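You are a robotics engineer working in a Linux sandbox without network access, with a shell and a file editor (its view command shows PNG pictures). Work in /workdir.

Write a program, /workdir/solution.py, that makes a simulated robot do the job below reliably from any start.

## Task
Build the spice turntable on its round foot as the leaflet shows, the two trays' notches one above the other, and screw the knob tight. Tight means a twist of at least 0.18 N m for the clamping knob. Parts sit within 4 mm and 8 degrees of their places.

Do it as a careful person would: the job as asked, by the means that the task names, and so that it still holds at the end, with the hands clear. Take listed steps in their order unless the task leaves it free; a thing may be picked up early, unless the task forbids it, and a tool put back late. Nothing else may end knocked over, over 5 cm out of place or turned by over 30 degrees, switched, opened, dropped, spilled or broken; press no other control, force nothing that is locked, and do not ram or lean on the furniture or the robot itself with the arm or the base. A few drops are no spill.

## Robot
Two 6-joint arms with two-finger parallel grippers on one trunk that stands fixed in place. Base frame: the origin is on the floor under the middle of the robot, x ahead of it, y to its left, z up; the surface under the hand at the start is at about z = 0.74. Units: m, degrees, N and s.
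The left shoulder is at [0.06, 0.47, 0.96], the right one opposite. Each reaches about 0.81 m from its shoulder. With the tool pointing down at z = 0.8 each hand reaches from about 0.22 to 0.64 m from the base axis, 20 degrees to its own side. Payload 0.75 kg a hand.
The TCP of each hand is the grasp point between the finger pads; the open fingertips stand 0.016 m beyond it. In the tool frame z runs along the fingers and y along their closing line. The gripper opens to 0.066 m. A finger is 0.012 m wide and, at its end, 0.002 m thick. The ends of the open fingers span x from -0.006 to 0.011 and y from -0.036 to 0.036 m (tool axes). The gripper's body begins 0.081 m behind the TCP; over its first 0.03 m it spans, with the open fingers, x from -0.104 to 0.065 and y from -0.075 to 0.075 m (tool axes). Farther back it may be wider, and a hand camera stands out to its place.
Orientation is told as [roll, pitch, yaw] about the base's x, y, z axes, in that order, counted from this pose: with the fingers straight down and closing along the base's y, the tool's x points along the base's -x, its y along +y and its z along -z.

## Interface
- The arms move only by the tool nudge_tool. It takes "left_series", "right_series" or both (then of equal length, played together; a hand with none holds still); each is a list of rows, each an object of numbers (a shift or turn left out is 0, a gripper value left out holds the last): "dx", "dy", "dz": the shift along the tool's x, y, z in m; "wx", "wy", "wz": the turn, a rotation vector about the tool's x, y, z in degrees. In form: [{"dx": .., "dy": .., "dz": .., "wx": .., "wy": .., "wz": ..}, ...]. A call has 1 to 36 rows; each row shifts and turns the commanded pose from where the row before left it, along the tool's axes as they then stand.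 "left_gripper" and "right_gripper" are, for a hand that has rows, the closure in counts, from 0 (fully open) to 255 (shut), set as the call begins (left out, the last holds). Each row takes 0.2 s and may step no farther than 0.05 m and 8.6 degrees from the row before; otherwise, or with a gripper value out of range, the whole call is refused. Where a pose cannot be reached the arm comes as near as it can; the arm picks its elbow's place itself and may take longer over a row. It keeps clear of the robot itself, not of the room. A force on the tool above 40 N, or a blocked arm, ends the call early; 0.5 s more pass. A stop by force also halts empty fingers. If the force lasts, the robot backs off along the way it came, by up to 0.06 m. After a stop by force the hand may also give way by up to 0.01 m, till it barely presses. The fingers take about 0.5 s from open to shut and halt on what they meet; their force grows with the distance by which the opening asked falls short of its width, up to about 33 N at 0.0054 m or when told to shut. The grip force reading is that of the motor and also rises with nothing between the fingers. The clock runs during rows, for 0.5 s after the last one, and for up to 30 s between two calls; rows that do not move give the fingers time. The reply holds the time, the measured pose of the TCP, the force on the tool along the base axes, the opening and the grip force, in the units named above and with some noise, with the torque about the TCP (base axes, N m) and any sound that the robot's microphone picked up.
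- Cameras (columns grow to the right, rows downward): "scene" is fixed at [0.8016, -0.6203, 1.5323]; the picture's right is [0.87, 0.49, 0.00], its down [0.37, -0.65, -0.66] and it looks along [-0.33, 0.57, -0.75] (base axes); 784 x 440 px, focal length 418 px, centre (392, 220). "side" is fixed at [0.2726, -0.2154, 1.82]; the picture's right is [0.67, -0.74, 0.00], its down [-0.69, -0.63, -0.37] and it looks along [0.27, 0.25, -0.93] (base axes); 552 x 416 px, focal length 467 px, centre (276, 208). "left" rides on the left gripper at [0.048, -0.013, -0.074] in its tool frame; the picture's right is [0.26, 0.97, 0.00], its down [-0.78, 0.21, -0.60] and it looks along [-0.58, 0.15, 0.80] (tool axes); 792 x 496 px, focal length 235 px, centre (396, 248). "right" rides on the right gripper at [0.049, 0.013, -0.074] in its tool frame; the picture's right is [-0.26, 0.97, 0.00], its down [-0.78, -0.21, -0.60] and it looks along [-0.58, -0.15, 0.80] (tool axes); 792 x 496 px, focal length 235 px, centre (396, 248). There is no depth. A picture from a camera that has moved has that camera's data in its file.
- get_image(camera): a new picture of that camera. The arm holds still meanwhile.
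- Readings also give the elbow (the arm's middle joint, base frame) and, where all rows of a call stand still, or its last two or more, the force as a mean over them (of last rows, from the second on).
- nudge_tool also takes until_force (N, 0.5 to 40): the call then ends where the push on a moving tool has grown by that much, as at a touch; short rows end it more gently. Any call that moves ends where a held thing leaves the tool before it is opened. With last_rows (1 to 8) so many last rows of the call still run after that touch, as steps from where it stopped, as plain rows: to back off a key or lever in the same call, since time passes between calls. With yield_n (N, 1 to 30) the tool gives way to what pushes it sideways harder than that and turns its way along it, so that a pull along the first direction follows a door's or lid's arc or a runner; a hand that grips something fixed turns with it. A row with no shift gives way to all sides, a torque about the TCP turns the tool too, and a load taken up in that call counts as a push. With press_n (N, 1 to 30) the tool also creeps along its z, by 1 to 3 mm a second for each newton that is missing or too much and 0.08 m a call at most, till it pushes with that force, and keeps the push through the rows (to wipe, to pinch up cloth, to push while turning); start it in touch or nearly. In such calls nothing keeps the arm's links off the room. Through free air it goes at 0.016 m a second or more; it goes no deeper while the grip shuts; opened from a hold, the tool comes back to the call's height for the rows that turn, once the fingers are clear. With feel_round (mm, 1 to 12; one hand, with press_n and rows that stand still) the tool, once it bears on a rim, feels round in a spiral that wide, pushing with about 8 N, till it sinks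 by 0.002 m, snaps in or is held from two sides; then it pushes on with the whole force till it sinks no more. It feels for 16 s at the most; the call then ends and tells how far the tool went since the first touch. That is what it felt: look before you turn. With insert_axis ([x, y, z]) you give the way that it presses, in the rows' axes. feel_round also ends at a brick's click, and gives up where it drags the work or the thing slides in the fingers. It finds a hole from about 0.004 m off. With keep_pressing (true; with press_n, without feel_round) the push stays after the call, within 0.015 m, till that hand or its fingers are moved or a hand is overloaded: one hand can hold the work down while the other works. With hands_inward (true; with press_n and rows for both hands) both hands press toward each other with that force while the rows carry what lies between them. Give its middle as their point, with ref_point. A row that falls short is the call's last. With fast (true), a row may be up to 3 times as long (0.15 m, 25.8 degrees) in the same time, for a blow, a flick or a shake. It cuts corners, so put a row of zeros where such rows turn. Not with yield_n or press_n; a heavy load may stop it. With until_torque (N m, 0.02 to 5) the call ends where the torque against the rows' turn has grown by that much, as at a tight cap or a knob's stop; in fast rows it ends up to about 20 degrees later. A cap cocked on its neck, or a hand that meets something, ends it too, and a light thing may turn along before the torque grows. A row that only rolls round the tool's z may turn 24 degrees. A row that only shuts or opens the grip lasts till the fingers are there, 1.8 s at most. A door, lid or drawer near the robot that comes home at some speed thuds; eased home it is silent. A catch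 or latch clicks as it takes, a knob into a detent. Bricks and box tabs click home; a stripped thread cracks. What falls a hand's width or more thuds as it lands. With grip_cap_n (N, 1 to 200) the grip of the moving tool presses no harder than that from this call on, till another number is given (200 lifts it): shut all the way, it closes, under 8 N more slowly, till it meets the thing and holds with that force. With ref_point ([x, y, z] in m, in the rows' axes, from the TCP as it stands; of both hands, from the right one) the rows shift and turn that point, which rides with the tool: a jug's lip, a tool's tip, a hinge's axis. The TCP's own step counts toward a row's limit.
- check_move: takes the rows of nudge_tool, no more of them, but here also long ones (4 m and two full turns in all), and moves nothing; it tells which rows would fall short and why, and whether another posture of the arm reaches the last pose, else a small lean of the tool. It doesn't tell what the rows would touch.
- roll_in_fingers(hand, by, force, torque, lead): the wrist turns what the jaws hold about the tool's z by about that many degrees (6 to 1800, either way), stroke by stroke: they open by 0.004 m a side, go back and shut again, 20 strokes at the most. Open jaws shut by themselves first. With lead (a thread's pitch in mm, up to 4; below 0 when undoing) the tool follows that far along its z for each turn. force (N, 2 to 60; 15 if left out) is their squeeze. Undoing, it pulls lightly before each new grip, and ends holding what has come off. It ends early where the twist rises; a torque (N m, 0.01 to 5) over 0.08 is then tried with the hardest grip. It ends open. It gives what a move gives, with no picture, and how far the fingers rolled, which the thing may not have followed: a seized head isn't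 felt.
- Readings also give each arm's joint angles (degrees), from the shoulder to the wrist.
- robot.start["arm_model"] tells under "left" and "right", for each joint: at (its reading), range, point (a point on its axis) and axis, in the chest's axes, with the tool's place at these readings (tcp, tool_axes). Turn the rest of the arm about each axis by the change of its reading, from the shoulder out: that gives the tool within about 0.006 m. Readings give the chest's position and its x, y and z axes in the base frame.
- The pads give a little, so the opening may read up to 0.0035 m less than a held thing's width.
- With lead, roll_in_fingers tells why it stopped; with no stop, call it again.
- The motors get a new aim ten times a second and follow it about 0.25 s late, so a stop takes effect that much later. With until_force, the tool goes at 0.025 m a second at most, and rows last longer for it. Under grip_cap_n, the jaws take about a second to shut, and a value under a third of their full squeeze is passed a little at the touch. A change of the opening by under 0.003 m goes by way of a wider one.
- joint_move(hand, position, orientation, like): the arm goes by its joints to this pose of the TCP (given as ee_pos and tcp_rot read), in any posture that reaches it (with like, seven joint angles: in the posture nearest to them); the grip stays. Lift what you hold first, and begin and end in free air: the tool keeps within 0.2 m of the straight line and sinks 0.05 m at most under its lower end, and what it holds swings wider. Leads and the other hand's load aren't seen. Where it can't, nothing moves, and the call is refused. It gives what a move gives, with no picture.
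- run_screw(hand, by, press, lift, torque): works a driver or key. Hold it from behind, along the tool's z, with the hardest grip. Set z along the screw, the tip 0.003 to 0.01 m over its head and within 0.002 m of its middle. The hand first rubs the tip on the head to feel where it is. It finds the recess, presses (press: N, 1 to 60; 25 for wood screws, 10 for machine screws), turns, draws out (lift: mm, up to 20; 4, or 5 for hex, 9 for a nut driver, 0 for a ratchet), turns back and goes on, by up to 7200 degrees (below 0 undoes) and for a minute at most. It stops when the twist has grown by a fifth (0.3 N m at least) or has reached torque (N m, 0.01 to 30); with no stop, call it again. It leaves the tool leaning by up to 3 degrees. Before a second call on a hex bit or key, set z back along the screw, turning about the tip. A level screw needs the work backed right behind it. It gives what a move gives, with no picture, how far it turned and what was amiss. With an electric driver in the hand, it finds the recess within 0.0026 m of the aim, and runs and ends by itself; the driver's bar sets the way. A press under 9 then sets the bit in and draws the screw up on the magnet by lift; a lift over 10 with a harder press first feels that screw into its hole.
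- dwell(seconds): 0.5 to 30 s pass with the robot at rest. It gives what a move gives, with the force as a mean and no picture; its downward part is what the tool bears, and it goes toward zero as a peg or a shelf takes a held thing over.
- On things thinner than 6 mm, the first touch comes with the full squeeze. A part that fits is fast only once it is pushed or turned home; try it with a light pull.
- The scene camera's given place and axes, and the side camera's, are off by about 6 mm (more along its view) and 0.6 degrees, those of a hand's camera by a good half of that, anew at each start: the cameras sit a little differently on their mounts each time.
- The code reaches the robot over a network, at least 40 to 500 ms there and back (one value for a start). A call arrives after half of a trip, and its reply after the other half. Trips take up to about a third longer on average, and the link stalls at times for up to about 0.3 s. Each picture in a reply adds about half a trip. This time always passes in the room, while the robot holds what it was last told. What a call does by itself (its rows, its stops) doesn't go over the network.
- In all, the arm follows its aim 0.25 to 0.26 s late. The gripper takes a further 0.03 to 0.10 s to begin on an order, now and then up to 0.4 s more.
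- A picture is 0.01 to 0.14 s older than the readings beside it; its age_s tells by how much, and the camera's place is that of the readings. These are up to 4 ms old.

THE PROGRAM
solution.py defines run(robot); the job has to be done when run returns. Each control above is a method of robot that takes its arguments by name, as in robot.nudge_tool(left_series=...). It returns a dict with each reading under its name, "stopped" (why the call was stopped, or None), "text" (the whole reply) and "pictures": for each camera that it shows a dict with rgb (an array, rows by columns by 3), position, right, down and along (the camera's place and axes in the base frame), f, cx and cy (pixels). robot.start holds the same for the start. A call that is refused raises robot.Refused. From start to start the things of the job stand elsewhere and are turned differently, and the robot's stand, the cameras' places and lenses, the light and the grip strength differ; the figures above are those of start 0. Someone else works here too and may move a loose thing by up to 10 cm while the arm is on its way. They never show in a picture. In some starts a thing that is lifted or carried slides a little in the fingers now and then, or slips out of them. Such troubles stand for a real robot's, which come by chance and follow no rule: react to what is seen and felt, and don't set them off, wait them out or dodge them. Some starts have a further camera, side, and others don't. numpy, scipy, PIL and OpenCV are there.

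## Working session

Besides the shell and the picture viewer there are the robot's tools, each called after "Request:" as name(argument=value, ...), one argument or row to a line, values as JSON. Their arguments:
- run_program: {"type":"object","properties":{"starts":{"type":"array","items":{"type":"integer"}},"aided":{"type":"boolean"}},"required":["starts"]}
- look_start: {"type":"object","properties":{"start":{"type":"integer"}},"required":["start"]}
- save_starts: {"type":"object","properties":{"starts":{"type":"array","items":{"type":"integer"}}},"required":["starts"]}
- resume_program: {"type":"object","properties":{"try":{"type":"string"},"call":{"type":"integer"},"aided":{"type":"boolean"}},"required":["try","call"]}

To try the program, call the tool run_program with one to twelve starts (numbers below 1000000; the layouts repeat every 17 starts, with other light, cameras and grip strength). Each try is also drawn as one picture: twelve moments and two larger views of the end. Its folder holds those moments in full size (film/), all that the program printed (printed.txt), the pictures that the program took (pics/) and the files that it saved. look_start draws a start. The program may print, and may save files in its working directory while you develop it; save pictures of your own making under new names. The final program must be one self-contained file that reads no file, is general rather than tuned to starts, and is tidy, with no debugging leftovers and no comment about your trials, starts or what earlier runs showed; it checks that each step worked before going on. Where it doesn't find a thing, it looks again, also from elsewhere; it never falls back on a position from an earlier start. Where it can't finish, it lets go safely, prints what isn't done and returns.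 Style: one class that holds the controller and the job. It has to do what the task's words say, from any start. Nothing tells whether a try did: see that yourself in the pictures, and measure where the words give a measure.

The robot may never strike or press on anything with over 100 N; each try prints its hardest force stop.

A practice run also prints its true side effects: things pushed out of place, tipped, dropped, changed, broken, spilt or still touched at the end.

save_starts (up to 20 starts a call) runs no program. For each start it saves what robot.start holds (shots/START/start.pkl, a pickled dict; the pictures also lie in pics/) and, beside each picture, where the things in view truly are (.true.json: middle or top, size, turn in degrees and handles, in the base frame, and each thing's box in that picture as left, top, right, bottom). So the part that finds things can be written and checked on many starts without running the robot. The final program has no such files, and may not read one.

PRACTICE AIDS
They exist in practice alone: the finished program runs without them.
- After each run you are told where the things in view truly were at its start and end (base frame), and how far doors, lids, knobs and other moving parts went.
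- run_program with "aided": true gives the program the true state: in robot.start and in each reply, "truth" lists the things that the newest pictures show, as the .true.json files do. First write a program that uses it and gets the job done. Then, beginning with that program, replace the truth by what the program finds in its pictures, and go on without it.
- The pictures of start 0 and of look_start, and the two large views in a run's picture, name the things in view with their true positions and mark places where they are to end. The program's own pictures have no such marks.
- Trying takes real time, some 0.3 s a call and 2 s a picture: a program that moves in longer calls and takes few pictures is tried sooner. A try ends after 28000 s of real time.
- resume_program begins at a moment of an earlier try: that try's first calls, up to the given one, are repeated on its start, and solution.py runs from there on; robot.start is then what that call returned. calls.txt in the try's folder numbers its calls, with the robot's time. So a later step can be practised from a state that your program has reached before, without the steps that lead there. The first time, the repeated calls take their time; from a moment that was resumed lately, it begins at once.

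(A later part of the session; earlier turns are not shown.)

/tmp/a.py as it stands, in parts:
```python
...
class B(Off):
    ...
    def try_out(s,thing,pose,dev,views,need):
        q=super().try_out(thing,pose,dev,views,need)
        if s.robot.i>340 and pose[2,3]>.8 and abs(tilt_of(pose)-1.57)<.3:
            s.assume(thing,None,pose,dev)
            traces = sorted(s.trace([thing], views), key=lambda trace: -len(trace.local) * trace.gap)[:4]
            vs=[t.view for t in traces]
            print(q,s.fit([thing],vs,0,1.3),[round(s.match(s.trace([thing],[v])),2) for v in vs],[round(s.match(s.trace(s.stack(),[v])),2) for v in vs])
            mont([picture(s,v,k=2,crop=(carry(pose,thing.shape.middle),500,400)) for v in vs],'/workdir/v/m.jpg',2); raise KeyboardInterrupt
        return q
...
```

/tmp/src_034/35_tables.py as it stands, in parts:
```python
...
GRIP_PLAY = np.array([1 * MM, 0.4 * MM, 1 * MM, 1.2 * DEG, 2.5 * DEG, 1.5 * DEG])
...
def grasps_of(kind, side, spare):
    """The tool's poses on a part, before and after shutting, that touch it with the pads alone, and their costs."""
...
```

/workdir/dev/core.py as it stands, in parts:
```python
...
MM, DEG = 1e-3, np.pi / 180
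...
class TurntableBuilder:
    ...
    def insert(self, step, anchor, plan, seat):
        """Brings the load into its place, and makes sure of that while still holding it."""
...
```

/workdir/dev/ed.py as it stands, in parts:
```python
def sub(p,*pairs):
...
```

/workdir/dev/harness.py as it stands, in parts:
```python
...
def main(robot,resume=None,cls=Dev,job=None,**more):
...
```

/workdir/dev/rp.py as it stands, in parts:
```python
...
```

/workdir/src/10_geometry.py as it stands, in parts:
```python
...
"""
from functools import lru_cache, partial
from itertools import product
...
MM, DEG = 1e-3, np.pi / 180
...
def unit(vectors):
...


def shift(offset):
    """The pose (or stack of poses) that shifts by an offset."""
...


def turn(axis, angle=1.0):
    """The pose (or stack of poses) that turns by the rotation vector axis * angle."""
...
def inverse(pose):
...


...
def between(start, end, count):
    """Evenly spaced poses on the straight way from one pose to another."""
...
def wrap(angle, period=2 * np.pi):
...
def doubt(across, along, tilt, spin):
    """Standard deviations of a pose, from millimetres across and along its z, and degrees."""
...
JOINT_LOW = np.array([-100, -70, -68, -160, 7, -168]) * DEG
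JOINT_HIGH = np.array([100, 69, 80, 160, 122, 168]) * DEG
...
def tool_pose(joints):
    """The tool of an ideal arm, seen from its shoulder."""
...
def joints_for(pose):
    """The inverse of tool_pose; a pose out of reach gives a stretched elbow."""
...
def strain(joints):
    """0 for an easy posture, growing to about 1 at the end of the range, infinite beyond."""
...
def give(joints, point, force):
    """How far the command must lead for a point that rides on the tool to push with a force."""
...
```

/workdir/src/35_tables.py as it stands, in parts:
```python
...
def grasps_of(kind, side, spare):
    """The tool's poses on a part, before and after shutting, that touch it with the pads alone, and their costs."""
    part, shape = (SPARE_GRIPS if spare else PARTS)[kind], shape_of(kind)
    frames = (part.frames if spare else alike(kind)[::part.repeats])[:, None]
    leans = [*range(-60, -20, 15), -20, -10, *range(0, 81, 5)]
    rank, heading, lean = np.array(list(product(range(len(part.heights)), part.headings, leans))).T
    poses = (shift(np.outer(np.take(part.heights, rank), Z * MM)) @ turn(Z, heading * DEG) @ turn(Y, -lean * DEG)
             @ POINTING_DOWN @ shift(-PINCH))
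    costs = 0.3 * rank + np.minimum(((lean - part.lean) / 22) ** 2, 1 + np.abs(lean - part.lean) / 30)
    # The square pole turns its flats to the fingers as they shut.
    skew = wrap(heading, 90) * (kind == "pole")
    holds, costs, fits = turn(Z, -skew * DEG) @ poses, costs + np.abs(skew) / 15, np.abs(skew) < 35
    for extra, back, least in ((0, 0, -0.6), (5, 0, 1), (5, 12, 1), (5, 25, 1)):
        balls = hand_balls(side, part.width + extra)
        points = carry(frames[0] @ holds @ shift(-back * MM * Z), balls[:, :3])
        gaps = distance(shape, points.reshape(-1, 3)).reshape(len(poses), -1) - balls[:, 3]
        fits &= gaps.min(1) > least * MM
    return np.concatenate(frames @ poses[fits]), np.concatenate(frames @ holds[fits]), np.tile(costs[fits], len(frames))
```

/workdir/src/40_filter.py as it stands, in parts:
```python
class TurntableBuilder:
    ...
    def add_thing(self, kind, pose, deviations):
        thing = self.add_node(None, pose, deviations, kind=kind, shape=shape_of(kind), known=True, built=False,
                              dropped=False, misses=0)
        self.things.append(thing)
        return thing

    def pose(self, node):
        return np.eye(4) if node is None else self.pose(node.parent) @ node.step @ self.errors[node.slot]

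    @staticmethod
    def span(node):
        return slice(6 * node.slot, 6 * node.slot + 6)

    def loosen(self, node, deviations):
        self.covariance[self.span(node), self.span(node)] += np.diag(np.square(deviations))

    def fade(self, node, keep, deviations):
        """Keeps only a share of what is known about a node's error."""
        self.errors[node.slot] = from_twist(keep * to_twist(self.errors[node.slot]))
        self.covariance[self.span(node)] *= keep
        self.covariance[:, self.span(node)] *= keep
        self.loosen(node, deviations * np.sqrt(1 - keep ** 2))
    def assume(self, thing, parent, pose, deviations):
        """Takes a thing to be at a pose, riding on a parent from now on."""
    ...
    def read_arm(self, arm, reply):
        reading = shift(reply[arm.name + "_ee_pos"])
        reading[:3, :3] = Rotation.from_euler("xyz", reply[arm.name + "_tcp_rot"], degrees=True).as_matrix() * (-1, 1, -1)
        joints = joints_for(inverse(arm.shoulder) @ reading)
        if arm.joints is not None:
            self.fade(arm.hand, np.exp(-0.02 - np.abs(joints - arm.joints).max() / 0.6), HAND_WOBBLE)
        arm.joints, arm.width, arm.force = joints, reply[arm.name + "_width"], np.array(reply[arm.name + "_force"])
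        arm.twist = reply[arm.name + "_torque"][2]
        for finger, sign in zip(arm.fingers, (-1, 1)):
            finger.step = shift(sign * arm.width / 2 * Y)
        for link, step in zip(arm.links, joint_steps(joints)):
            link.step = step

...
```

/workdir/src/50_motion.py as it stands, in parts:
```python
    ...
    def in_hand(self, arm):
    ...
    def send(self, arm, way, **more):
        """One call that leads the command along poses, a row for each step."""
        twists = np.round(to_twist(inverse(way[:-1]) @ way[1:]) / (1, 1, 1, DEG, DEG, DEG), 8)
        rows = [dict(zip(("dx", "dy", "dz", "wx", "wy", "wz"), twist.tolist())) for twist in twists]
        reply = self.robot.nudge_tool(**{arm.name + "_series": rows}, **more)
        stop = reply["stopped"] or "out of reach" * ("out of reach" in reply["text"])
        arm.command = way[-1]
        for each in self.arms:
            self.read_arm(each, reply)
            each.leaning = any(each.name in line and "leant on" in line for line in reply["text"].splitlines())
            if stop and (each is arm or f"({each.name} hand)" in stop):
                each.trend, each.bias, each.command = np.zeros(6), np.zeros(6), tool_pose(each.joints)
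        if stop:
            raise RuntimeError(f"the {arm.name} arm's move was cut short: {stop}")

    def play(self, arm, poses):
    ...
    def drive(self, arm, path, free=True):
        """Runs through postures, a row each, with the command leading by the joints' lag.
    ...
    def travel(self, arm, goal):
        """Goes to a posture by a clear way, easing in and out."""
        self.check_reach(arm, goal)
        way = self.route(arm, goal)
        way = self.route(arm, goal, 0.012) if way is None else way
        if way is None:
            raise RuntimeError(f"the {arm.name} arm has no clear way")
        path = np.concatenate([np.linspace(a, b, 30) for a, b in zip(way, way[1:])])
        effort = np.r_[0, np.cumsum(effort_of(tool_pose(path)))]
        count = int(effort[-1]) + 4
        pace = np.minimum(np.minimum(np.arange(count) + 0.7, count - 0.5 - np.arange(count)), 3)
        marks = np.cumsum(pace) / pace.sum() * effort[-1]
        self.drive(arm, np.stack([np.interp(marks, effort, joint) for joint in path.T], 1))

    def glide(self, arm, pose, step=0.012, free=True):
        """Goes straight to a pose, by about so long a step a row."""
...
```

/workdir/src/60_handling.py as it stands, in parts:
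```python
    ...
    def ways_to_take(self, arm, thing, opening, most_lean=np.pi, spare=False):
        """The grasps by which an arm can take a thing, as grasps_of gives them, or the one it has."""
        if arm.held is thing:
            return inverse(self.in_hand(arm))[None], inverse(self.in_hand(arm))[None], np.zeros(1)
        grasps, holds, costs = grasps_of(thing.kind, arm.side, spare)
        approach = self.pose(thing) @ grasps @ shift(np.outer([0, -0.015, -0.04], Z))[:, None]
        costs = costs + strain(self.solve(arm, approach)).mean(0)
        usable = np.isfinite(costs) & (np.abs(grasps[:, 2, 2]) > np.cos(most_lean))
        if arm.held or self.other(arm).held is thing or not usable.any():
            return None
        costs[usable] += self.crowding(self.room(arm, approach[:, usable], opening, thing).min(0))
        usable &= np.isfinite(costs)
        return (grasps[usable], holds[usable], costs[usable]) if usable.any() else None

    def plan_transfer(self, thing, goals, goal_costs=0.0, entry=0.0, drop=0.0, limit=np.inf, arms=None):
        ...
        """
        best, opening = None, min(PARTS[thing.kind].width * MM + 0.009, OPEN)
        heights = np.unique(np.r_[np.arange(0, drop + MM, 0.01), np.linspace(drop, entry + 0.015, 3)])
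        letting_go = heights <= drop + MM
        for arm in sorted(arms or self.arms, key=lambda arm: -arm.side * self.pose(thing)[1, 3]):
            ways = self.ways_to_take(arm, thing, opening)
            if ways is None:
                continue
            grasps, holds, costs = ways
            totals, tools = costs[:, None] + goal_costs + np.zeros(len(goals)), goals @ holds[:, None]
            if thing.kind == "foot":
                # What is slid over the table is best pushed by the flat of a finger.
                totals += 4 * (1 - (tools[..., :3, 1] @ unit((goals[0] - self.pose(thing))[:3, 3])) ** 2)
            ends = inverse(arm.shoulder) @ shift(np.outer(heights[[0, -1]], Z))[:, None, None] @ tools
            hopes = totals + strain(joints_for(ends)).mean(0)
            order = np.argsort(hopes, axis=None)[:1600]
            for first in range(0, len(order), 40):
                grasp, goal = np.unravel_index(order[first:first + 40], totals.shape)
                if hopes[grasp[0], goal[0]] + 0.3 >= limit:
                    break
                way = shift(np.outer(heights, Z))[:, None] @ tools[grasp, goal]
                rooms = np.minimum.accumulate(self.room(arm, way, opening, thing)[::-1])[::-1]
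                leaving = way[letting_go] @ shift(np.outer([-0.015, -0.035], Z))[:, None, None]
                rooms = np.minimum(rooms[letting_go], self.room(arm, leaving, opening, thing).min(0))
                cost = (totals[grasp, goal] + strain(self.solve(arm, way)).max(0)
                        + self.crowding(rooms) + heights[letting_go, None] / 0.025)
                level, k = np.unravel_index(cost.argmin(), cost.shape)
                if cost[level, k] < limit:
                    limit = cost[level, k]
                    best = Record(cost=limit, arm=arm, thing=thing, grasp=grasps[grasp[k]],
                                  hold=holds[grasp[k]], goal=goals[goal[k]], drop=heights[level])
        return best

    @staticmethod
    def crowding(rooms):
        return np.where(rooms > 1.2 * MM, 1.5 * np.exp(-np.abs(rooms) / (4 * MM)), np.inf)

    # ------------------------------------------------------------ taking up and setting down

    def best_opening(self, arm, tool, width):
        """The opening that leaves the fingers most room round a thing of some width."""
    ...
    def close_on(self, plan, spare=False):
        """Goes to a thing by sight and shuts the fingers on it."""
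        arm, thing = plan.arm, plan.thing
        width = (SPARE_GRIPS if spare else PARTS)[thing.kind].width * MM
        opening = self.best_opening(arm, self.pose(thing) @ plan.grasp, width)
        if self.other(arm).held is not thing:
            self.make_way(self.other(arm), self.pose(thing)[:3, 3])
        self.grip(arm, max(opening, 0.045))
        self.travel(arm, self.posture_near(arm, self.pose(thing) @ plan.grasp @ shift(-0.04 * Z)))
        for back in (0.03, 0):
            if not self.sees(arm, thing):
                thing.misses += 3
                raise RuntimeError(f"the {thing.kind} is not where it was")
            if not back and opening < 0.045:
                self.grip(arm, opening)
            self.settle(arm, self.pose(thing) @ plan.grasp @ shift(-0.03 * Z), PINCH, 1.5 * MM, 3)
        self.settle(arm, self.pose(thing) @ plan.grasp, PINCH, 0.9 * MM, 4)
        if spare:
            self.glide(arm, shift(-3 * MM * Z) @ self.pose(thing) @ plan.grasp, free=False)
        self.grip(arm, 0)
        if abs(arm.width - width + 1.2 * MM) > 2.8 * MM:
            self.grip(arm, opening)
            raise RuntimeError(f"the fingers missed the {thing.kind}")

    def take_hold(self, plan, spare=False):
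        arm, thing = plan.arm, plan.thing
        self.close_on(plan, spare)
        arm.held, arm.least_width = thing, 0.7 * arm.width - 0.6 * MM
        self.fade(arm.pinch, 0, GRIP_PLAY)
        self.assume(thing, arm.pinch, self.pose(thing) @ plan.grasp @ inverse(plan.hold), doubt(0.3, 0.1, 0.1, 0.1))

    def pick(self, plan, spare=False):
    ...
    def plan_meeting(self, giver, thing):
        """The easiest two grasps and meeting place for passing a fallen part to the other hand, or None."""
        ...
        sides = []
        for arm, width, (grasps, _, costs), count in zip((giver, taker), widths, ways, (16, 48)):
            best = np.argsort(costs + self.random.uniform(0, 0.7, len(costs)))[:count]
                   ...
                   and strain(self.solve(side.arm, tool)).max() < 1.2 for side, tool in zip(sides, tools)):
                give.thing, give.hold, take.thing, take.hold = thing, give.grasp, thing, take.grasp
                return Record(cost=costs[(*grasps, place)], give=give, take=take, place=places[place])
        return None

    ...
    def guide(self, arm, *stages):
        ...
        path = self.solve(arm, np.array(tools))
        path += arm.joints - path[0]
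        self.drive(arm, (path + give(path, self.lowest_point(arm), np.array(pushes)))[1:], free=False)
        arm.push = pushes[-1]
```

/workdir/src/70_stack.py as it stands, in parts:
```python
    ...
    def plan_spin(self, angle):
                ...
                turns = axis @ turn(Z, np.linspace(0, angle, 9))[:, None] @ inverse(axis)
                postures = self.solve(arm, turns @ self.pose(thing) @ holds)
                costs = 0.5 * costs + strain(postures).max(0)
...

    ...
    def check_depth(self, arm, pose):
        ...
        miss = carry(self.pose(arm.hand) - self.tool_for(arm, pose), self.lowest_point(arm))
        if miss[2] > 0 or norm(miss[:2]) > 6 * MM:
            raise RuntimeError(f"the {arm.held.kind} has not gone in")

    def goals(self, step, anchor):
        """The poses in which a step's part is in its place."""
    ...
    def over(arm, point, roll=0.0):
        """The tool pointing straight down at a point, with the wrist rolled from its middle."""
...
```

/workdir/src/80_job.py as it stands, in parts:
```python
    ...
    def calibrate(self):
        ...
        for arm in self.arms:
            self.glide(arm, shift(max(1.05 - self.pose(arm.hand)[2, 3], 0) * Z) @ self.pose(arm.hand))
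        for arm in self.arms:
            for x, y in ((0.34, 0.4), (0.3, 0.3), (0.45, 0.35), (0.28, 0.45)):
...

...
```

```bash
cd /workdir && export OMP_NUM_THREADS=1 && sed -i 's/            mont(\[picture/            print([np.round(sample(v.tints,project(v,carry(s.pose(thing),thing.shape.middle))[0][None,None]).ravel(),2) for v in views if in_picture(v,*project(v,carry(s.pose(thing),thing.shape.middle)))])\n            mont([picture/' /tmp/a.py && cd /tmp && python3 /tmp/a.py 2>&1 | grep -v '^ '; cd /workdir; ./g 034_start41 'offer divi|TROUBLE|study|take divi' | tail -12;  ./g 035_start38 'offer divi|TROUBLE|study|take divi|DROP' | tail -32
```

```text
0.7379959668961069 0.7509034648123736 [np.float64(0.77), np.float64(0.72), np.float64(0.66), np.float64(0.63)] [np.float64(0.88), np.float64(0.81), np.float64(0.65), np.float64(0.77)]
[array([ 0.42, -0.01, -0.  ], dtype=float32), array([ 0.16, -0.09, -0.02], dtype=float32), array([ 0.29, -0.34,  0.01], dtype=float32), array([ 0.43, -0.21, -0.01], dtype=float32), array([ 0.23, -0.11, -0.02], dtype=float32), array([ 0.3 , -0.33,  0.02], dtype=float32), array([ 0.4 , -0.13, -0.03], dtype=float32), array([ 0.29, -0.33,  0.01], dtype=float32), array([ 0.46, -0.18, -0.02], dtype=float32)]
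Traceback (most recent call last):
KeyboardInterrupt
[8 10s] ## study 11 righ:e8 left:e10 leaf: tray:e10 tray:e7t7T6 foot:e9 divi:MISSING divi:MISSING divi:MISSING divi:MISSING pole:MISSING supp:MISSING supp:MISSING tube:MISSING bear:MISSING coll:MISSIN
[26 42s] ## study 111111111111 righ:e2 left:e3 leaf: tray:e2t7T6 tray:e2 foot:e1 divi:e2 divi:e2 divi:e2 divi:e2 pole:e2 supp:e1 supp:e2 tube:e2 bear:e2 coll:e1 knob:e1
[213 342s] # take divider right cost 0.5 lean 25 drop 0.0 [0.48 -0.28 0.75]
[249 384s] # take divider right cost 0.6 lean 25 drop 0.0 [0.48 -0.34 0.75]
[377 563s] # take divider left cost 0.5 lean 20 drop 0.0 [0.48 0.4 0.75]
[409 605s] # take divider left cost 0.5 lean 15 drop 0.0 [0.48 0.46 0.75]
[421 627s] ### TROUBLE the left arm was stopped: stopped in row 9 (left hand): the held thing left the tool; the commanded pose is now the measured one ['install', 'insert', 'slot_in', 'bring_over', '
[429 635s] ## study 1111 divi:e341T6
[429 635s] # take divider right cost 0.5 lean 20 drop 0.0 [0.48 -0.29 0.75]
[434 648s] ### TROUBLE the divider is not where it was ['install', 'pick', 'take_hold', 'close_on', 'close_on']
[442 656s] ## study 1111 divi:e3
[442 656s] # take divider left cost 0.6 lean 20 drop 0.0 [0.49 0.44 0.75]
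[333 627s] ## TEST DROP divider [0.45 -0.2 0.84]
[336 630s] ### TROUBLE the divider has slipped out ['install', 'insert', 'slot_in', 'bring_over', 'bring_over', 'travel', 'drive', 'drive', 'play', 'play']
[345 640s] offer divid [0.34 -0.39] e153 q0.19 | [0.32 -0.4] e176 q0.09 | [0.48 -0.28] e51 q-0.21
[345 640s] offer divid F24 [0.31 -0.4] e181 q0.28 | F44 [0.28 -0.23] e15t180 q0.27
[345 640s] offer divid F10 [0.34 -0.13] e142t180 q0.23 | F23 [0.33 -0.16] e75t180 q-0.03
[345 640s] ## study 1111 divi:MISSING
[363 676s] offer divid [0.28 -0.22] e6t180 q0.84 | [0.67 -0.37] e192 q0.16 | [0.48 -0.28] e51 q-0.22
[363 676s] ## study 11111111111111 divi:e4t180
[363 676s] # take divider right cost 1.0 lean 25 drop 0.0 [0.28 -0.22 0.74]
[395 724s] # take divider right cost 0.7 lean 25 drop 0.0 [0.48 -0.34 0.75]
[521 918s] # take divider left cost 0.5 lean 20 drop 0.0 [0.48 0.4 0.75]
[560 975s] # take divider left cost 1.1 lean 25 drop 0.0 [0.49 0.46 0.75]
[576 1005s] ## TEST DROP divider [0.25 -0.01 1.09]
[579 1008s] ### TROUBLE the divider has slipped out ['install', 'insert', 'slot_in', 'bring_over', 'bring_over', 'travel', 'drive', 'drive', 'play', 'play']
[587 1021s] offer divid [0.37 -0.13] e146 q0.20 | [0.38 -0.15] e159 q0.14 | [0.48 0.46] e523t180 q-0.15
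[587 1021s] offer divid F61 [0.35 -0.13] e128 q0.28
[587 1021s] offer divid F134 [0.24 -0.1] e32 q0.08 | F90 [0.25 -0.08] e23 q0.00
[587 1021s] offer divid F70 [0.25 -0.02] e19t1 q0.14 | F28 [0.28 -0.13] e121 q-0.06
[587 1021s] ## study 1111 divi:MISSING
[606 1066s] offer divid [0.68 -0.37] e507t1 q0.37 | [0.7 -0.37] e525t1 q0.33 | [0.48 0.46] e523t179 q-0.21
[606 1066s] offer divid F2 [0.69 -0.37] e516t1 q0.51 | F14 [0.66 -0.38] e494t1 q0.40
[606 1066s] offer divid F81 [0.23 -0.09] e38t1 q0.26 | F47 [0.24 0.05] e60t179 q-0.17
[606 1066s] offer divid F71 [0.25 -0.01] e8t1 q0.28
[606 1066s] ## study 11111111111111 divi:MISSING
[624 1123s] offer divid [0.21 -0.44] e371t1 q0.55 | [0.21 -0.41] e338t1 q0.46 | [0.48 0.46] e523t179 q-0.19
[624 1123s] ## study 111111111111111111111111 divi:e401t1
[624 1123s] ### TROUBLE there is no way to take the fourth divider ['install', 'prepare']
[626 1135s] ### TROUBLE there is no way to take the fourth divider ['install', 'prepare']
[628 1139s] ### TROUBLE there is no way to take the fourth divider ['install', 'prepare']
[630 1144s] ### TROUBLE there is no way to take the fourth divider ['install', 'prepare']
[632 1147s] ### TROUBLE there is no way to take the fourth divider ['install', 'prepare']
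[634 1151s] ### TROUBLE there is no way to take the fourth divider ['install', 'prepare']
```

```bash
cd /workdir && grep -l "left the tool" runs/*/out.txt; for d in $(grep -l "left the tool" runs/*/out.txt); do echo "== $d"; grep -B3 -m2 "!!.*left the tool" $d | sed 's/  */ /g' | cut -c1-150; done 2>/dev/null | tail -60; cat dev/dist.py
```

```text
runs/031_start8/out.txt
runs/034_start35/out.txt
runs/034_start36/out.txt
runs/034_start41/out.txt
runs/034_start46/out.txt
runs/035_start38/out.txt
== runs/031_start8/out.txt
[59 864s] roll -300 did -299.7 T [0.0, 0.03, -0.01] F [ 0.3 -0.1 -1. ] off [-0.28 -2.07 -1.73] w 55.8 0.1 brace [-0.6 -0.39 6.43] [-0.6 -0.4 0.1]
[63 868s] roll 20 did 18.6 T [0.02, -0.13, 0.61] F [-1.9 -0.2 -0.5] off [-6.34 4.9 1.69] w 40.2 32.7 brace [-0.64 -1.25 7.16] [ 2.8 -4.4 1.2]
[64 870s] roll 20 did 21.3 T [-0.25, -0.02, 0.06] F [ 1.6 -0.3 -0.1] off [ 2.81 -0.18 2.38] w 28.2 32.3 brace [-1.72 -1. 6.63] [ 0.1 -0.2 0.4]
 !! 65 nudge_tool stopped in row 2 (right hand): the held thing left the tool; the commanded pose is now the measured one []
== runs/034_start35/out.txt
[160 303s] move l 4 by [-0. -0. 30.] err [ 0.9 -0.1 0.6] 0.2 F [ 0.2 0.5 -3.7] w 42.5
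[161 303s] look left 5 
[161 303s] fit bearing 92 [93] [ 0. 1.4 -1. 0.2 0.4 0.2]
 !! 162 nudge_tool stopped in row 17 (left hand): the held thing left the tool; the commanded pose is now the measured one ['head pan, tilt: [10.6, 55
--
[516 787s] move r 4 by [-0. 0. 30.] err [ 1.1 -0.2 -1.7] 0.1 F [ 0.6 0.4 -1.9] w 3.9
[517 787s] look right 2 
[517 787s] fit divider 79 [79] [-0.1 -0.3 -0.5 -0.5 -0.1 -0.3]
 !! 518 nudge_tool stopped in row 9 (right hand): the held thing left the tool; the commanded pose is now the measured one ['head pan, tilt: [10.6, 55
== runs/034_start36/out.txt
[81 226s] push r 4 by [-15.2 -2.8 -6.6] err [1.2 3.2 8.1] 3.8 F [ 8.5 2.5 -8.8] w 56.1
[82 228s] push r 4 by [-16.1 -3.9 -8.1] err [ 0.1 4.3 10.2] 3.4 F [ 8.7 2.3 -8.4] w 56.1
[83 230s] ### TROUBLE the foot has slipped out ['bring_foot', 'drag', 'glide', 'drive', 'drive', 'play']
 !! 84 nudge_tool stopped in row 1 (right hand): the held thing left the tool; the commanded pose is now the measured one []
--
[120 310s] push r 6 by [-23.2 9.4 -4.9] err [ 13.6 -13.3 7. ] 2.6 F [11.2 4.2 -7.6] w 56.1
[121 313s] push r 7 by [-27.7 12. -7. ] err [ 15.5 -14.5 9.1] 3.4 F [11.9 3.6 -7.4] w 56.1
[122 316s] push r 7 by [-29.6 13.3 -9.1] err [ 12.5 -13.4 10.9] 4.1 F [ 8.8 -2.5 -4.4] w 54.6
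 !! 123 nudge_tool stopped in row 6 (right hand): the held thing left the tool; the commanded pose is now the measured one []
== runs/034_start41/out.txt
[419 624s] move l 4 by [-0. -0. 30.] err [ 0.4 -0.2 -1.6] 0.2 F [-0.5 -0.6 -1.7] w 3.8
[420 624s] look left 2 
[420 624s] fit divider 87 [86] [-0.2 0.5 -0.8 -0.1 -0.4 0.4]
 !! 421 nudge_tool stopped in row 9 (left hand): the held thing left the tool; the commanded pose is now the measured one []
== runs/034_start46/out.txt
[71 146s] push l 4 by [-14.7 -1.5 -5. ] err [ 1. -0. 6.6] 3.6 F [ 7.3 -2.7 -9.7] w 56.4
[72 148s] push l 4 by [-15.1 -2.5 -6.6] err [5. 2.3 7.8] 3.9 F [ 9. -1.7 -10.3] w 56.2
[73 150s] push l 5 by [-19.2 -4.8 -7.8] err [3.1 2.1 9.3] 4.2 F [ 6.5 1.8 -6.4] w 53.6
 !! 74 nudge_tool stopped in row 5 (left hand): the held thing left the tool; the commanded pose is now the measured one []
== runs/035_start38/out.txt
[253 493s] fit tray 85 [85] [-0. 0. 0. -0. -0. -0.]
[254 495s] move l 3 by [-12.8 -16.6 -19.5] err [ 0. -0.2 0.6] 0.3 F [-1.7 2.1 0.6] w 55.6
[256 498s] ### TROUBLE the tray has slipped out ['install', 'pick', 'lift', 'lift', 'glide', 'drive', 'drive', 'play', 'play']
 !! 257 nudge_tool stopped in row 1 (left hand): the held thing left the tool; the commanded pose is now the measured one []
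# true moves of things while no hand is near them
import sys,glob; sys.path.insert(0,'/workdir/dev')
from kit import *
for d in sorted(sum((glob.glob(f'/workdir/runs/{a}*') for a in sys.argv[1:]),[])):
    if not os.path.exists(d+'/calls.pkl'): continue
    try: c=calls(os.path.basename(d)+'/')
    except Exception as e: print(d,'unreadable'); continue
    last={}; near={}; ev=[]; picks=0
    for n,k,a,r in c:
        if 'left_ee_pos' in r: hands=np.array([r['left_ee_pos'],r['right_ee_pos']])
        elif n==1: hands=np.zeros((2,3))
        picks+=255 in (a.get('left_gripper'),a.get('right_gripper'))
        for nm,p in last.items(): near[nm]=min(near[nm],norm(hands-p,axis=1).min())
        names=[t['name'] for t in r.get('truth') or []]
        for t in r.get('truth') or []:
            nm=t['name']; p=np.array(t['centre'])
            if names.count(nm)>1: continue
            if nm in last and norm(p-last[nm])>.008 and near[nm]>.045 and norm(hands-p,axis=1).min()>.045 and kind_of(t) not in('divider','support','tray','left board','right board'): ev.append((n,nm,np.round(last[nm]*1e3),np.round(p*1e3)))
            last[nm]=p; near[nm]=norm(hands-p,axis=1).min()
    print(os.path.basename(d),len(c),'picks',picks,'aided' if last else '',ev[:3])
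```

```bash
cd /workdir && cat > solution.py <<'E'
import sys;sys.path.insert(0,'/workdir/dev')
from harness import *
def job(b):
    r=b.robot
    def show(tag,a,rep):
        b.read_arm(a,rep); print('##',tag,round(rep['t'],1),rep[a.name+'_ee_pos'],rep[a.name+'_tcp_rot'],rep[a.name+'_joint angles'],a.joints/DEG,rep['stopped'])
    def still(a): return r.nudge_tool(**{a.name+'_series':[{}]})
    for a in b.arms:
        b.glide(a,shift(.06*Z)@b.pose(a.hand))
        b.travel(a,np.array([-20*a.side,10,-10,40,50,30])*DEG); rep=still(a); show('posture',a,rep)
        rep=r.joint_move(hand=a.name,position=rep[a.name+'_ee_pos'],orientation=rep[a.name+'_tcp_rot'],like=rep[a.name+'_joint angles']); show('null',a,rep)
        j=list(rep[a.name+'_joint angles']); k=j[:4]+[wrap(j[4]+180,360),-j[5],wrap(j[6]+180,360)]
        try:
            rep=r.joint_move(hand=a.name,position=rep[a.name+'_ee_pos'],orientation=rep[a.name+'_tcp_rot'],like=k); show('flip',a,rep)
            rep=r.joint_move(hand=a.name,position=rep[a.name+'_ee_pos'],orientation=rep[a.name+'_tcp_rot'],like=j); show('back',a,rep)
        except r.Refused as e: print('## refused',e)
    a=b.arms[1]
    rep=r.joint_move(hand='right',position=[.25,-.3,.85],orientation=[0,0,0],like=[40,18,0,75,0,87,40]); show('low',a,rep)
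    rep=r.nudge_tool(right_series=[{'dz':.01}]*9); show('touch',a,rep); print('##',rep['right_force'])
    try:
        rep=r.joint_move(hand=a.name,position=rep[a.name+'_ee_pos'],orientation=rep[a.name+'_tcp_rot'],like=rep[a.name+'_joint angles']); show('null',a,rep); print('##',rep['right_force'])
    except r.Refused as e: print('## refused',e)
def run(robot): main(robot,job=job)
E
```

```text
(no output)
```

Request:
run_program(
  starts=[0],
  aided=true,
)

```text
start 0: the program ran to its end; ended at 40 s after 15 calls; force stops 0; side effects: none; picture: runs/036_start0/film.png
truly, at the start (base frame, m): turntable foot middle [0.634, 0.018, 0.763], turned 6.0 degrees; ball bearing middle [0.418, 0.02, 0.748], turned 94.0 degrees; turntable pole middle [0.501, 0.046, 0.855], turned 167.0 degrees; tray support middle [0.645, 0.173, 0.753], turned -138.0 degrees; tray divider middle [0.453, 0.408, 0.771], turned 6.0 degrees; tray divider middle [0.447, 0.463, 0.771], turned 6.0 degrees; turntable tray middle [0.62, 0.4, 0.765], turned -84.0 degrees; spacer tube middle [0.539, 0.139, 0.77], turned -105.0 degrees; tray support middle [0.437, -0.204, 0.765], turned -176.0 degrees; tray divider middle [0.48, -0.285, 0.771], turned 0.0 degrees; tray divider middle [0.48, -0.34, 0.771], turned 0.0 degrees; turntable tray middle [0.645, -0.26, 0.765], turned -180.0 degrees; top collar middle [0.457, 0.152, 0.748], turned -17.0 degrees; clamping knob middle [0.52, -0.117, 0.764], turned -94.0 degrees; parts board middle [0.574, 0.36, 0.754], turned -84.0 degrees; parts board middle [0.595, -0.225, 0.764], turned -90.0 degrees
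truly, at the end (base frame, m): turntable foot middle [0.634, 0.018, 0.763], turned 6.0 degrees; ball bearing middle [0.418, 0.02, 0.748], turned 94.0 degrees; turntable pole middle [0.501, 0.046, 0.855], turned 167.0 degrees; tray support middle [0.645, 0.173, 0.753], turned -138.0 degrees; tray divider middle [0.453, 0.408, 0.771], turned 6.0 degrees; tray divider middle [0.447, 0.463, 0.771], turned 6.0 degrees; turntable tray middle [0.62, 0.4, 0.765], turned -84.0 degrees; spacer tube middle [0.539, 0.139, 0.77], turned -105.0 degrees; tray support middle [0.437, -0.204, 0.765], turned -176.0 degrees; tray divider middle [0.48, -0.285, 0.771], turned 0.0 degrees; tray divider middle [0.48, -0.34, 0.771], turned 0.0 degrees; turntable tray middle [0.645, -0.26, 0.765], turned -180.0 degrees; top collar middle [0.457, 0.152, 0.748], turned -17.0 degrees; clamping knob middle [0.52, -0.117, 0.764], turned -94.0 degrees; parts board middle [0.595, -0.225, 0.764], turned -90.0 degrees; parts board middle [0.574, 0.36, 0.754], turned -84.0 degrees
```

```bash
cd /workdir && W=300 ./g 036
```

```text
--- 036_start0
## posture 7.5 [0.5986, 0.3783, 1.1263] [53.5, -5.8, -68.0] [20.1, 9.9, 0.0, 80.2, -39.9, 50.4, -30.1] [-20.06 9.88 -9.72 39.94 50.3 30.02] None
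## null 8.6 [0.5991, 0.378, 1.1211] [52.9, -5.5, -67.9] [20.0, 10.3, 0.0, 80.4, -39.7, 50.5, -30.1] [-20.04 10.28 -9.61 39.7 50.41 30.11] None
## flip 13.0 [0.6, 0.3782, 1.1145] [52.6, -4.9, -67.8] [20.0, 10.7, 0.0, 80.8, 139.9, -50.3, 150.1] [-20.06 10.75 -9.17 40.15 50.26 29.77] None
## back 17.5 [0.6004, 0.3768, 1.1073] [51.8, -4.9, -67.7] [20.1, 11.2, 0.0, 81.2, -39.8, 50.1, -29.6] [-20.08 11.22 -8.86 39.73 50.14 29.59] None
## posture 23.7 [0.5299, -0.1912, 1.1257] [53.6, -5.9, -28.0] [20.4, 9.7, 0.0, 80.7, 39.9, 49.8, 30.0] [20.39 9.72 -9.32 39.85 49.73 30.15] None
## null 24.7 [0.5305, -0.1913, 1.1207] [53.1, -5.6, -27.9] [20.3, 10.1, 0.0, 80.9, 39.9, 49.8, 30.0] [20.36 10.08 -9.15 39.77 49.8 30.09] None
## flip 29.6 [0.5279, -0.1899, 1.1087] [52.0, -4.2, -27.9] [20.6, 10.5, 0.0, 82.0, -140.2, -49.8, -149.4] [20.6 10.45 -7.99 39.77 49.76 30.61] None
## back 34.3 [0.5312, -0.1874, 1.09] [50.3, -3.7, -27.4] [20.8, 12.2, 0.0, 82.1, 39.2, 49.7, 30.2] [20.88 12.22 -7.77 39.26 49.5 30.22] None
## low 36.4 [0.2492, -0.3016, 0.8456] [-0.7, 0.7, -0.2] [41.7, -2.0, 0.0, 138.2, 0.0, 44.8, 41.9] [41.71 -1.98 48.2 -0.08 44.77 41.96] None
## touch 39.0 [0.2504, -0.3005, 0.7603] [-0.3, 0.0, -0.2] [41.8, 14.9, 0.0, 141.3, -0.4, 24.0, 42.3] [41.85 14.91 51.33 -0.55 23.96 42.55] None
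## [0.1, 0.4, 1.7]
## null 39.9 [0.2499, -0.3009, 0.7599] [-0.4, 0.2, -0.2] [41.8, 15.0, 0.0, 141.3, -0.4, 24.1, 42.3] [41.81 15.01 51.3 -0.4 24.1 42.38] None
## [-0.6, 0.4, 0.9]
=== real 16 cpu 1
```

```bash
cd /workdir && export OMP_NUM_THREADS=1 && rm -rf /tmp/src_035 && cp -r src /tmp/src_035 && cat dev/ed.py && python3 - <<'E'
import sys; sys.path.insert(0,'dev')
from ed import *
# --- pole grips
sub('src/35_tables.py',
'''    """The tool's poses on a part, before and after shutting, that touch it with the pads alone, and their costs."""''',
'''    """The tool's poses on a part that touch it with the pads alone, and their costs."""''',
'''    # The square pole turns its flats to the fingers as they shut.
    skew = wrap(heading, 90) * (kind == "pole")
    holds, costs, fits = turn(Z, -skew * DEG) @ poses, costs + np.abs(skew) / 15, np.abs(skew) < 35
''','''    # The square pole is best held by its flats, but its edges will do.
    skew = wrap(heading, 90) * (kind == "pole")
    squared, costs, fits = turn(Z, -skew * DEG) @ poses, costs + np.minimum(np.abs(skew) / 15, 1.5), True
''',
'frames[0] @ holds @ shift','frames[0] @ squared @ shift',
'np.concatenate(frames @ poses[fits]), np.concatenate(frames @ holds[fits]), np.tile','np.concatenate(frames @ poses[fits]), np.tile')
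sub('src/60_handling.py',
'''        """The grasps by which an arm can take a thing, as grasps_of gives them, or the one it has."""
        if arm.held is thing:
            return inverse(self.in_hand(arm))[None], inverse(self.in_hand(arm))[None], np.zeros(1)
        grasps, holds, costs = grasps_of(thing.kind, arm.side, spare)
''','''        """The grasps by which an arm can take a thing, or the one it has, and their costs. New ones are preferred."""
        if arm.held is thing:
            return inverse(self.in_hand(arm))[None], np.zeros(1)
        grasps, costs = grasps_of(thing.kind, arm.side, spare)
        for tried in thing.tried:
            costs = costs + 0.6 * np.exp(-4 * norm((grasps - tried)[:, :3, :3], axis=(1, 2)) ** 2)
''',
'(grasps[usable], holds[usable], costs[usable])','(grasps[usable], costs[usable])',
'''            grasps, holds, costs = ways
            totals, tools = costs[:, None] + goal_costs + np.zeros(len(goals)), goals @ holds[:, None]
            if thing.kind == "foot":
                # What is slid over the table is best pushed by the flat of a finger.
                totals += 4 * (1 - (tools[..., :3, 1] @ unit((goals[0] - self.pose(thing))[:3, 3])) ** 2)
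''','''            grasps, costs = ways
            totals, tools = costs[:, None] + goal_costs + np.zeros(len(goals)), goals @ grasps[:, None]
            if thing.kind == "foot":
                totals += self.sliding_costs(arm, thing, goals, grasps)
''',
'''                    best = Record(cost=limit, arm=arm, thing=thing, grasp=grasps[grasp[k]],
                                  hold=holds[grasp[k]], goal=goals[goal[k]], drop=heights[level])
        return best
''','''                    best = Record(cost=limit, arm=arm, thing=thing, grasp=grasps[grasp[k]],
                                  goal=goals[goal[k]], drop=heights[level])
        return best

    def sliding_costs(self, arm, thing, goals, grasps):
        """What sliding a thing adds for each grasp and goal. It is best pushed by the flat of a finger."""
        tools = np.array([between(self.pose(thing), goal, 10) for goal in goals]) @ grasps[:, None, None]
        postures = joints_for(inverse(arm.shoulder) @ tools)
        flat = tools[:, :, -1, :3, 1] @ unit((goals[0] - self.pose(thing))[:3, 3])
        return 4 * (1 - flat ** 2) + strain(postures).max(2) + (2 * np.abs(np.diff(postures, axis=2)).max((2, 3))) ** 2
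''',
'''        if abs(arm.width - width + 1.2 * MM) > 2.8 * MM:
''','''        if not width - 4 * MM < arm.width < widest + 1.6 * MM:
''',
'''        opening = self.best_opening(arm, self.pose(thing) @ plan.grasp, width)
''','''        widest = width * (np.sqrt(2) if thing.kind == "pole" else 1)
        opening = self.best_opening(arm, self.pose(thing) @ plan.grasp, widest)
''',
'''        self.close_on(plan, spare)
        arm.held, arm.least_width = thing, 0.7 * arm.width - 0.6 * MM
        self.fade(arm.pinch, 0, GRIP_PLAY)
        self.assume(thing, arm.pinch, self.pose(thing) @ plan.grasp @ inverse(plan.hold), doubt(0.3, 0.1, 0.1, 0.1))
''','''        thing.tried.append(plan.grasp)
        self.close_on(plan, spare)
        arm.held, arm.least_width = thing, 0.7 * arm.width - 0.6 * MM
        # The square pole may have turned its flats to the fingers as they shut.
        skew = wrap(np.arctan2(*plan.grasp[1::-1, 1]), np.pi / 2) * (thing.kind == "pole" and arm.width < 0.0173)
        self.fade(arm.pinch, 0, GRIP_PLAY)
        self.assume(thing, arm.pinch, self.pose(thing) @ turn(Z, skew), doubt(0.3, 0.1, 0.1, 0.1))
''',
'for arm, width, (grasps, _, costs), count','for arm, width, (grasps, costs), count',
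'''                give.thing, give.hold, take.thing, take.hold = thing, give.grasp, thing, take.grasp
''','''                give.thing = take.thing = thing
''',
'''        path += arm.joints - path[0]
        self.drive(''','''        path += arm.joints - path[0]
        self.check_reach(arm, path)
        self.drive(''')
sub('src/70_stack.py','grasps, holds, costs = ways','grasps, costs = ways','turns @ self.pose(thing) @ holds','turns @ self.pose(thing) @ grasps',
'norm(miss[:2]) > 6 * MM','norm(miss[:2]) > (6 if arm.held.kind == "divider" else 13) * MM')
sub('src/40_filter.py','dropped=False, misses=0)','dropped=False, misses=0, tried=[])',
'''        arm.twist = reply[arm.name + "_torque"][2]
''','''        arm.twist, arm.reply = reply[arm.name + "_torque"][2], reply
''')
sub('src/50_motion.py',
'''        stop = reply["stopped"] or "out of reach" * ("out of reach" in reply["text"])
        arm.command = way[-1]
        for each in self.arms:
            self.read_arm(each, reply)
            each.leaning = any(each.name in line and "leant on" in line for line in reply["text"].splitlines())
            if stop and (each is arm or f"({each.name} hand)" in stop):
                each.trend, each.bias, each.command = np.zeros(6), np.zeros(6), tool_pose(each.joints)
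        if stop:
            raise RuntimeError(f"the {arm.name} arm's move was cut short: {stop}")
''','''        arm.command, stop = way[-1], reply["stopped"]
        for each in self.arms:
            self.read_arm(each, reply)
            each.leaning = any(each.name in line and "leant on" in line for line in reply["text"].splitlines())
            if stop and (each is arm or f"({each.name} hand)" in stop):
                self.start_afresh(each)
        if stop:
            raise RuntimeError(f"the {arm.name} arm was {stop}")
        if "out of reach" in reply["text"]:
            self.stay(arm)
            raise RuntimeError(f"the {arm.name} arm has fallen short")

    @staticmethod
    def start_afresh(arm):
        """Notes that the robot's command has become the measured pose."""
        arm.trend, arm.bias, arm.command = np.zeros(6), np.zeros(6), tool_pose(arm.joints)

    def stay(self, arm, flip=False):
        """Makes the measured pose the command, with the wrist as it is or flipped over."""
        position, orientation, angles = (arm.reply[arm.name + key] for key in ("_ee_pos", "_tcp_rot", "_joint angles"))
        if flip:
            angles = [*angles[:4], wrap(angles[4] + 180, 360), -angles[5], wrap(angles[6] + 180, 360)]
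        reply = self.robot.joint_move(hand=arm.name, position=position, orientation=orientation, like=angles)
        self.start_afresh(arm)
        self.read_arm(arm, reply)

    def rise(self, arm):
        self.glide(arm, shift(max(1.05 - self.pose(arm.hand)[2, 3], 0) * Z) @ self.pose(arm.hand))
''',
'''    @staticmethod
    def check_reach(arm, postures):
        if np.any((postures < JOINT_LOW - 5 * DEG) | (postures > JOINT_HIGH + 5 * DEG)):
''','''    @staticmethod
    def check_reach(arm, postures):
        low, high = np.minimum(JOINT_LOW - 5 * DEG, arm.joints - DEG), np.maximum(JOINT_HIGH + 5 * DEG, arm.joints + DEG)
        if np.any((postures < low) | (postures > high)):
''',
'''        self.check_reach(arm, goal)
        way = self.route''','''        self.check_reach(arm, goal)
        if arm.reply[arm.name + "_joint angles"][5] < 0:
            with suppress(RuntimeError):
                self.rise(arm)
            self.stay(arm, flip=arm.reply[arm.name + "_joint angles"][5] < 0)
        way = self.route''')
sub('src/10_geometry.py','from functools','from contextlib import suppress\nfrom functools')
sub('src/80_job.py','''            self.glide(arm, shift(max(1.05 - self.pose(arm.hand)[2, 3], 0) * Z) @ self.pose(arm.hand))
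''','''            self.rise(arm)
''')
E
./build.sh; grep -n "hold\b\|holds" src/*.py | grep -v '"""' ; cat dev/mock.py
```

```text
def sub(p,*pairs):
    p='/workdir/'+p; s=open(p).read()
    for a,b in zip(pairs[::2],pairs[1::2]):
        assert s.count(a)==1,(s.count(a),a)
        s=s.replace(a,b)
    open(p,'w').write(s)
def cut(p,a,b,new):
    s=open('/workdir/'+p).read(); i=s.index(a); j=s.index(b,i) if b else len(s); open('/workdir/'+p,'w').write(s[:i]+new+s[j:])
src/10_geometry.py:3:Edge models of the parts are fitted to the camera pictures. One Kalman filter holds the places
src/35_tables.py:1:# ---------------------------------------------------------------- ways to hold the parts
src/60_handling.py:105:    def take_hold(self, plan, spare=False):
src/60_handling.py:117:            self.take_hold(plan, spare)
src/60_handling.py:253:        self.take_hold(plan.take)
src/70_stack.py:99:        self.take_hold(plan)
from kit import *
from f1 import truths
from tools_truth import truth
import traceback
class Mock(TurntableBuilder):
    n=0; target=0.041
    def setj(s,a,q):
        a.joints=np.array(q)
        for l,st in zip(a.links,joint_steps(a.joints)): l.step=st
    def drive(s,a,path,free=True): s.n+=1; a.push=np.zeros(3); s.setj(a,path[-1])
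    def guide(s,a,*st): super().guide(a,*[(p,0*Z,n) for p,_,n in st])
    def roll(s,a,g):
        s.n+=1; s.setj(a,a.joints+np.eye(6)[5]*g); a.twist=.4*(a.width<.045)
        k=s.built('knob')[0]; k.step[2,3]=KNOB_HOME
    def grip(s,a,o): s.n+=1; a.width=max(o,s.target) if not getattr(s,'bracing',0) or a is not s.bracing else o
    def close_on(s,p,spare=False):
        s.target=(SPARE_GRIPS if spare else PARTS)[p.thing.kind].width*MM-.0003; g=p.grasp
        print(f"{p.thing.kind[:3]}{p.arm.name[0].upper()}{getattr(p,'cost',-1):.1f}/{round(float(np.arctan2(-g[2,0],abs(g[2,2]))/DEG))}",end=' '); super().close_on(p,spare)
    def watch(s,afresh=False): s.n+=2
    def sees(s,a,t): s.n+=1; return True
    def shows(s,t,v): return True
    def hand_over(s,t): print('HAND:',end=''); return super().hand_over(t)
    def nudge(s,p): print('NUDGE:',end=''); return super().nudge(p)
    def search(s): raise RuntimeError('search')
    def calibrate(s):
        for a in s.arms: s.setj(a,s.overhead(a))
    def spin(s,p,a): print(f'SPIN{a/DEG:.0f}:',end=''); super().spin(p,a)
    def put_aside(s,t): print('ASIDE:',end=''); return super().put_aside(t)
    def plan_site(s,f):
        p=super().plan_site(f); print(p and (round(float(p.goal[1,3]),2),[t.kind for t in p.clear],round(float(np.arccos(abs((s.pose(f)@p.grasp)[:3,1]@unit((p.goal-s.pose(f))[:3,3])))/DEG)),round(float(wrap(yaw_of(p.goal)-yaw_of(s.pose(f)))/DEG))),end=' '); return p
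    def route(s,a,g,margin=.025):
        w=super().route(a,g,margin)
        if w is None: print('\n  noway',margin,np.round(a.joints/DEG),np.round(g/DEG),np.round(s.clearance(a,np.linspace(a.joints,g,12))*1e3),s.pose(s.other(a).hand)[:3,3])
        return w
    def tighten(s): p=s.plan_brace(np.inf); print('brace',p and (p.arm.name,round(p.cost,1)),end=' '); s.bracing=p and p.arm; super().tighten(); s.bracing=None
    def note_trouble(s,e):
        print('\n  TROUBLE',e,[f.name for f in traceback.extract_tb(e.__traceback__)][1:]); s.tr=getattr(s,'tr',0)+1
        if s.tr>0: raise KeyError
    def note_done(s,n):
        if time.time()-s.t>15: print(f'({time.time()-s.t:.0f}s)',end=' ')
        s.t=time.time(); sys.stdout.flush()
def make(s):
    r=start_of(s); r.Refused=ValueError; b=Mock(r); b.t=time.time()
    T=truths(Replay(f'032_start{s}/')) if os.path.exists(f'/workdir/runs/032_start{s}') else truth(s)
    for t in T:
        k=kind_of(t); P=true_pose(t)
        if t['tilt']: P=shift(t['centre'])@turn(Z,t['yaw']*DEG)@turn(X,t['tilt']*DEG)@shift(-shape_of(k).middle)
        b.assume(b.missing(k)[0],None,P,np.zeros(6))
    b.assume(b.missing('leaflet')[0],None,shift(b.pose(b.all_of('right board')[0])[:3,3]+(.18,.284,0)),np.zeros(6))
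    return b
if __name__=='__main__':
  for s in map(int,sys.argv[1:]):
    print('==',s,end=' '); t=time.time(); b=make(s)
    try: b.run()
    except KeyError: pass
    print('| calls',b.n,round(time.time()-t),'s')
```

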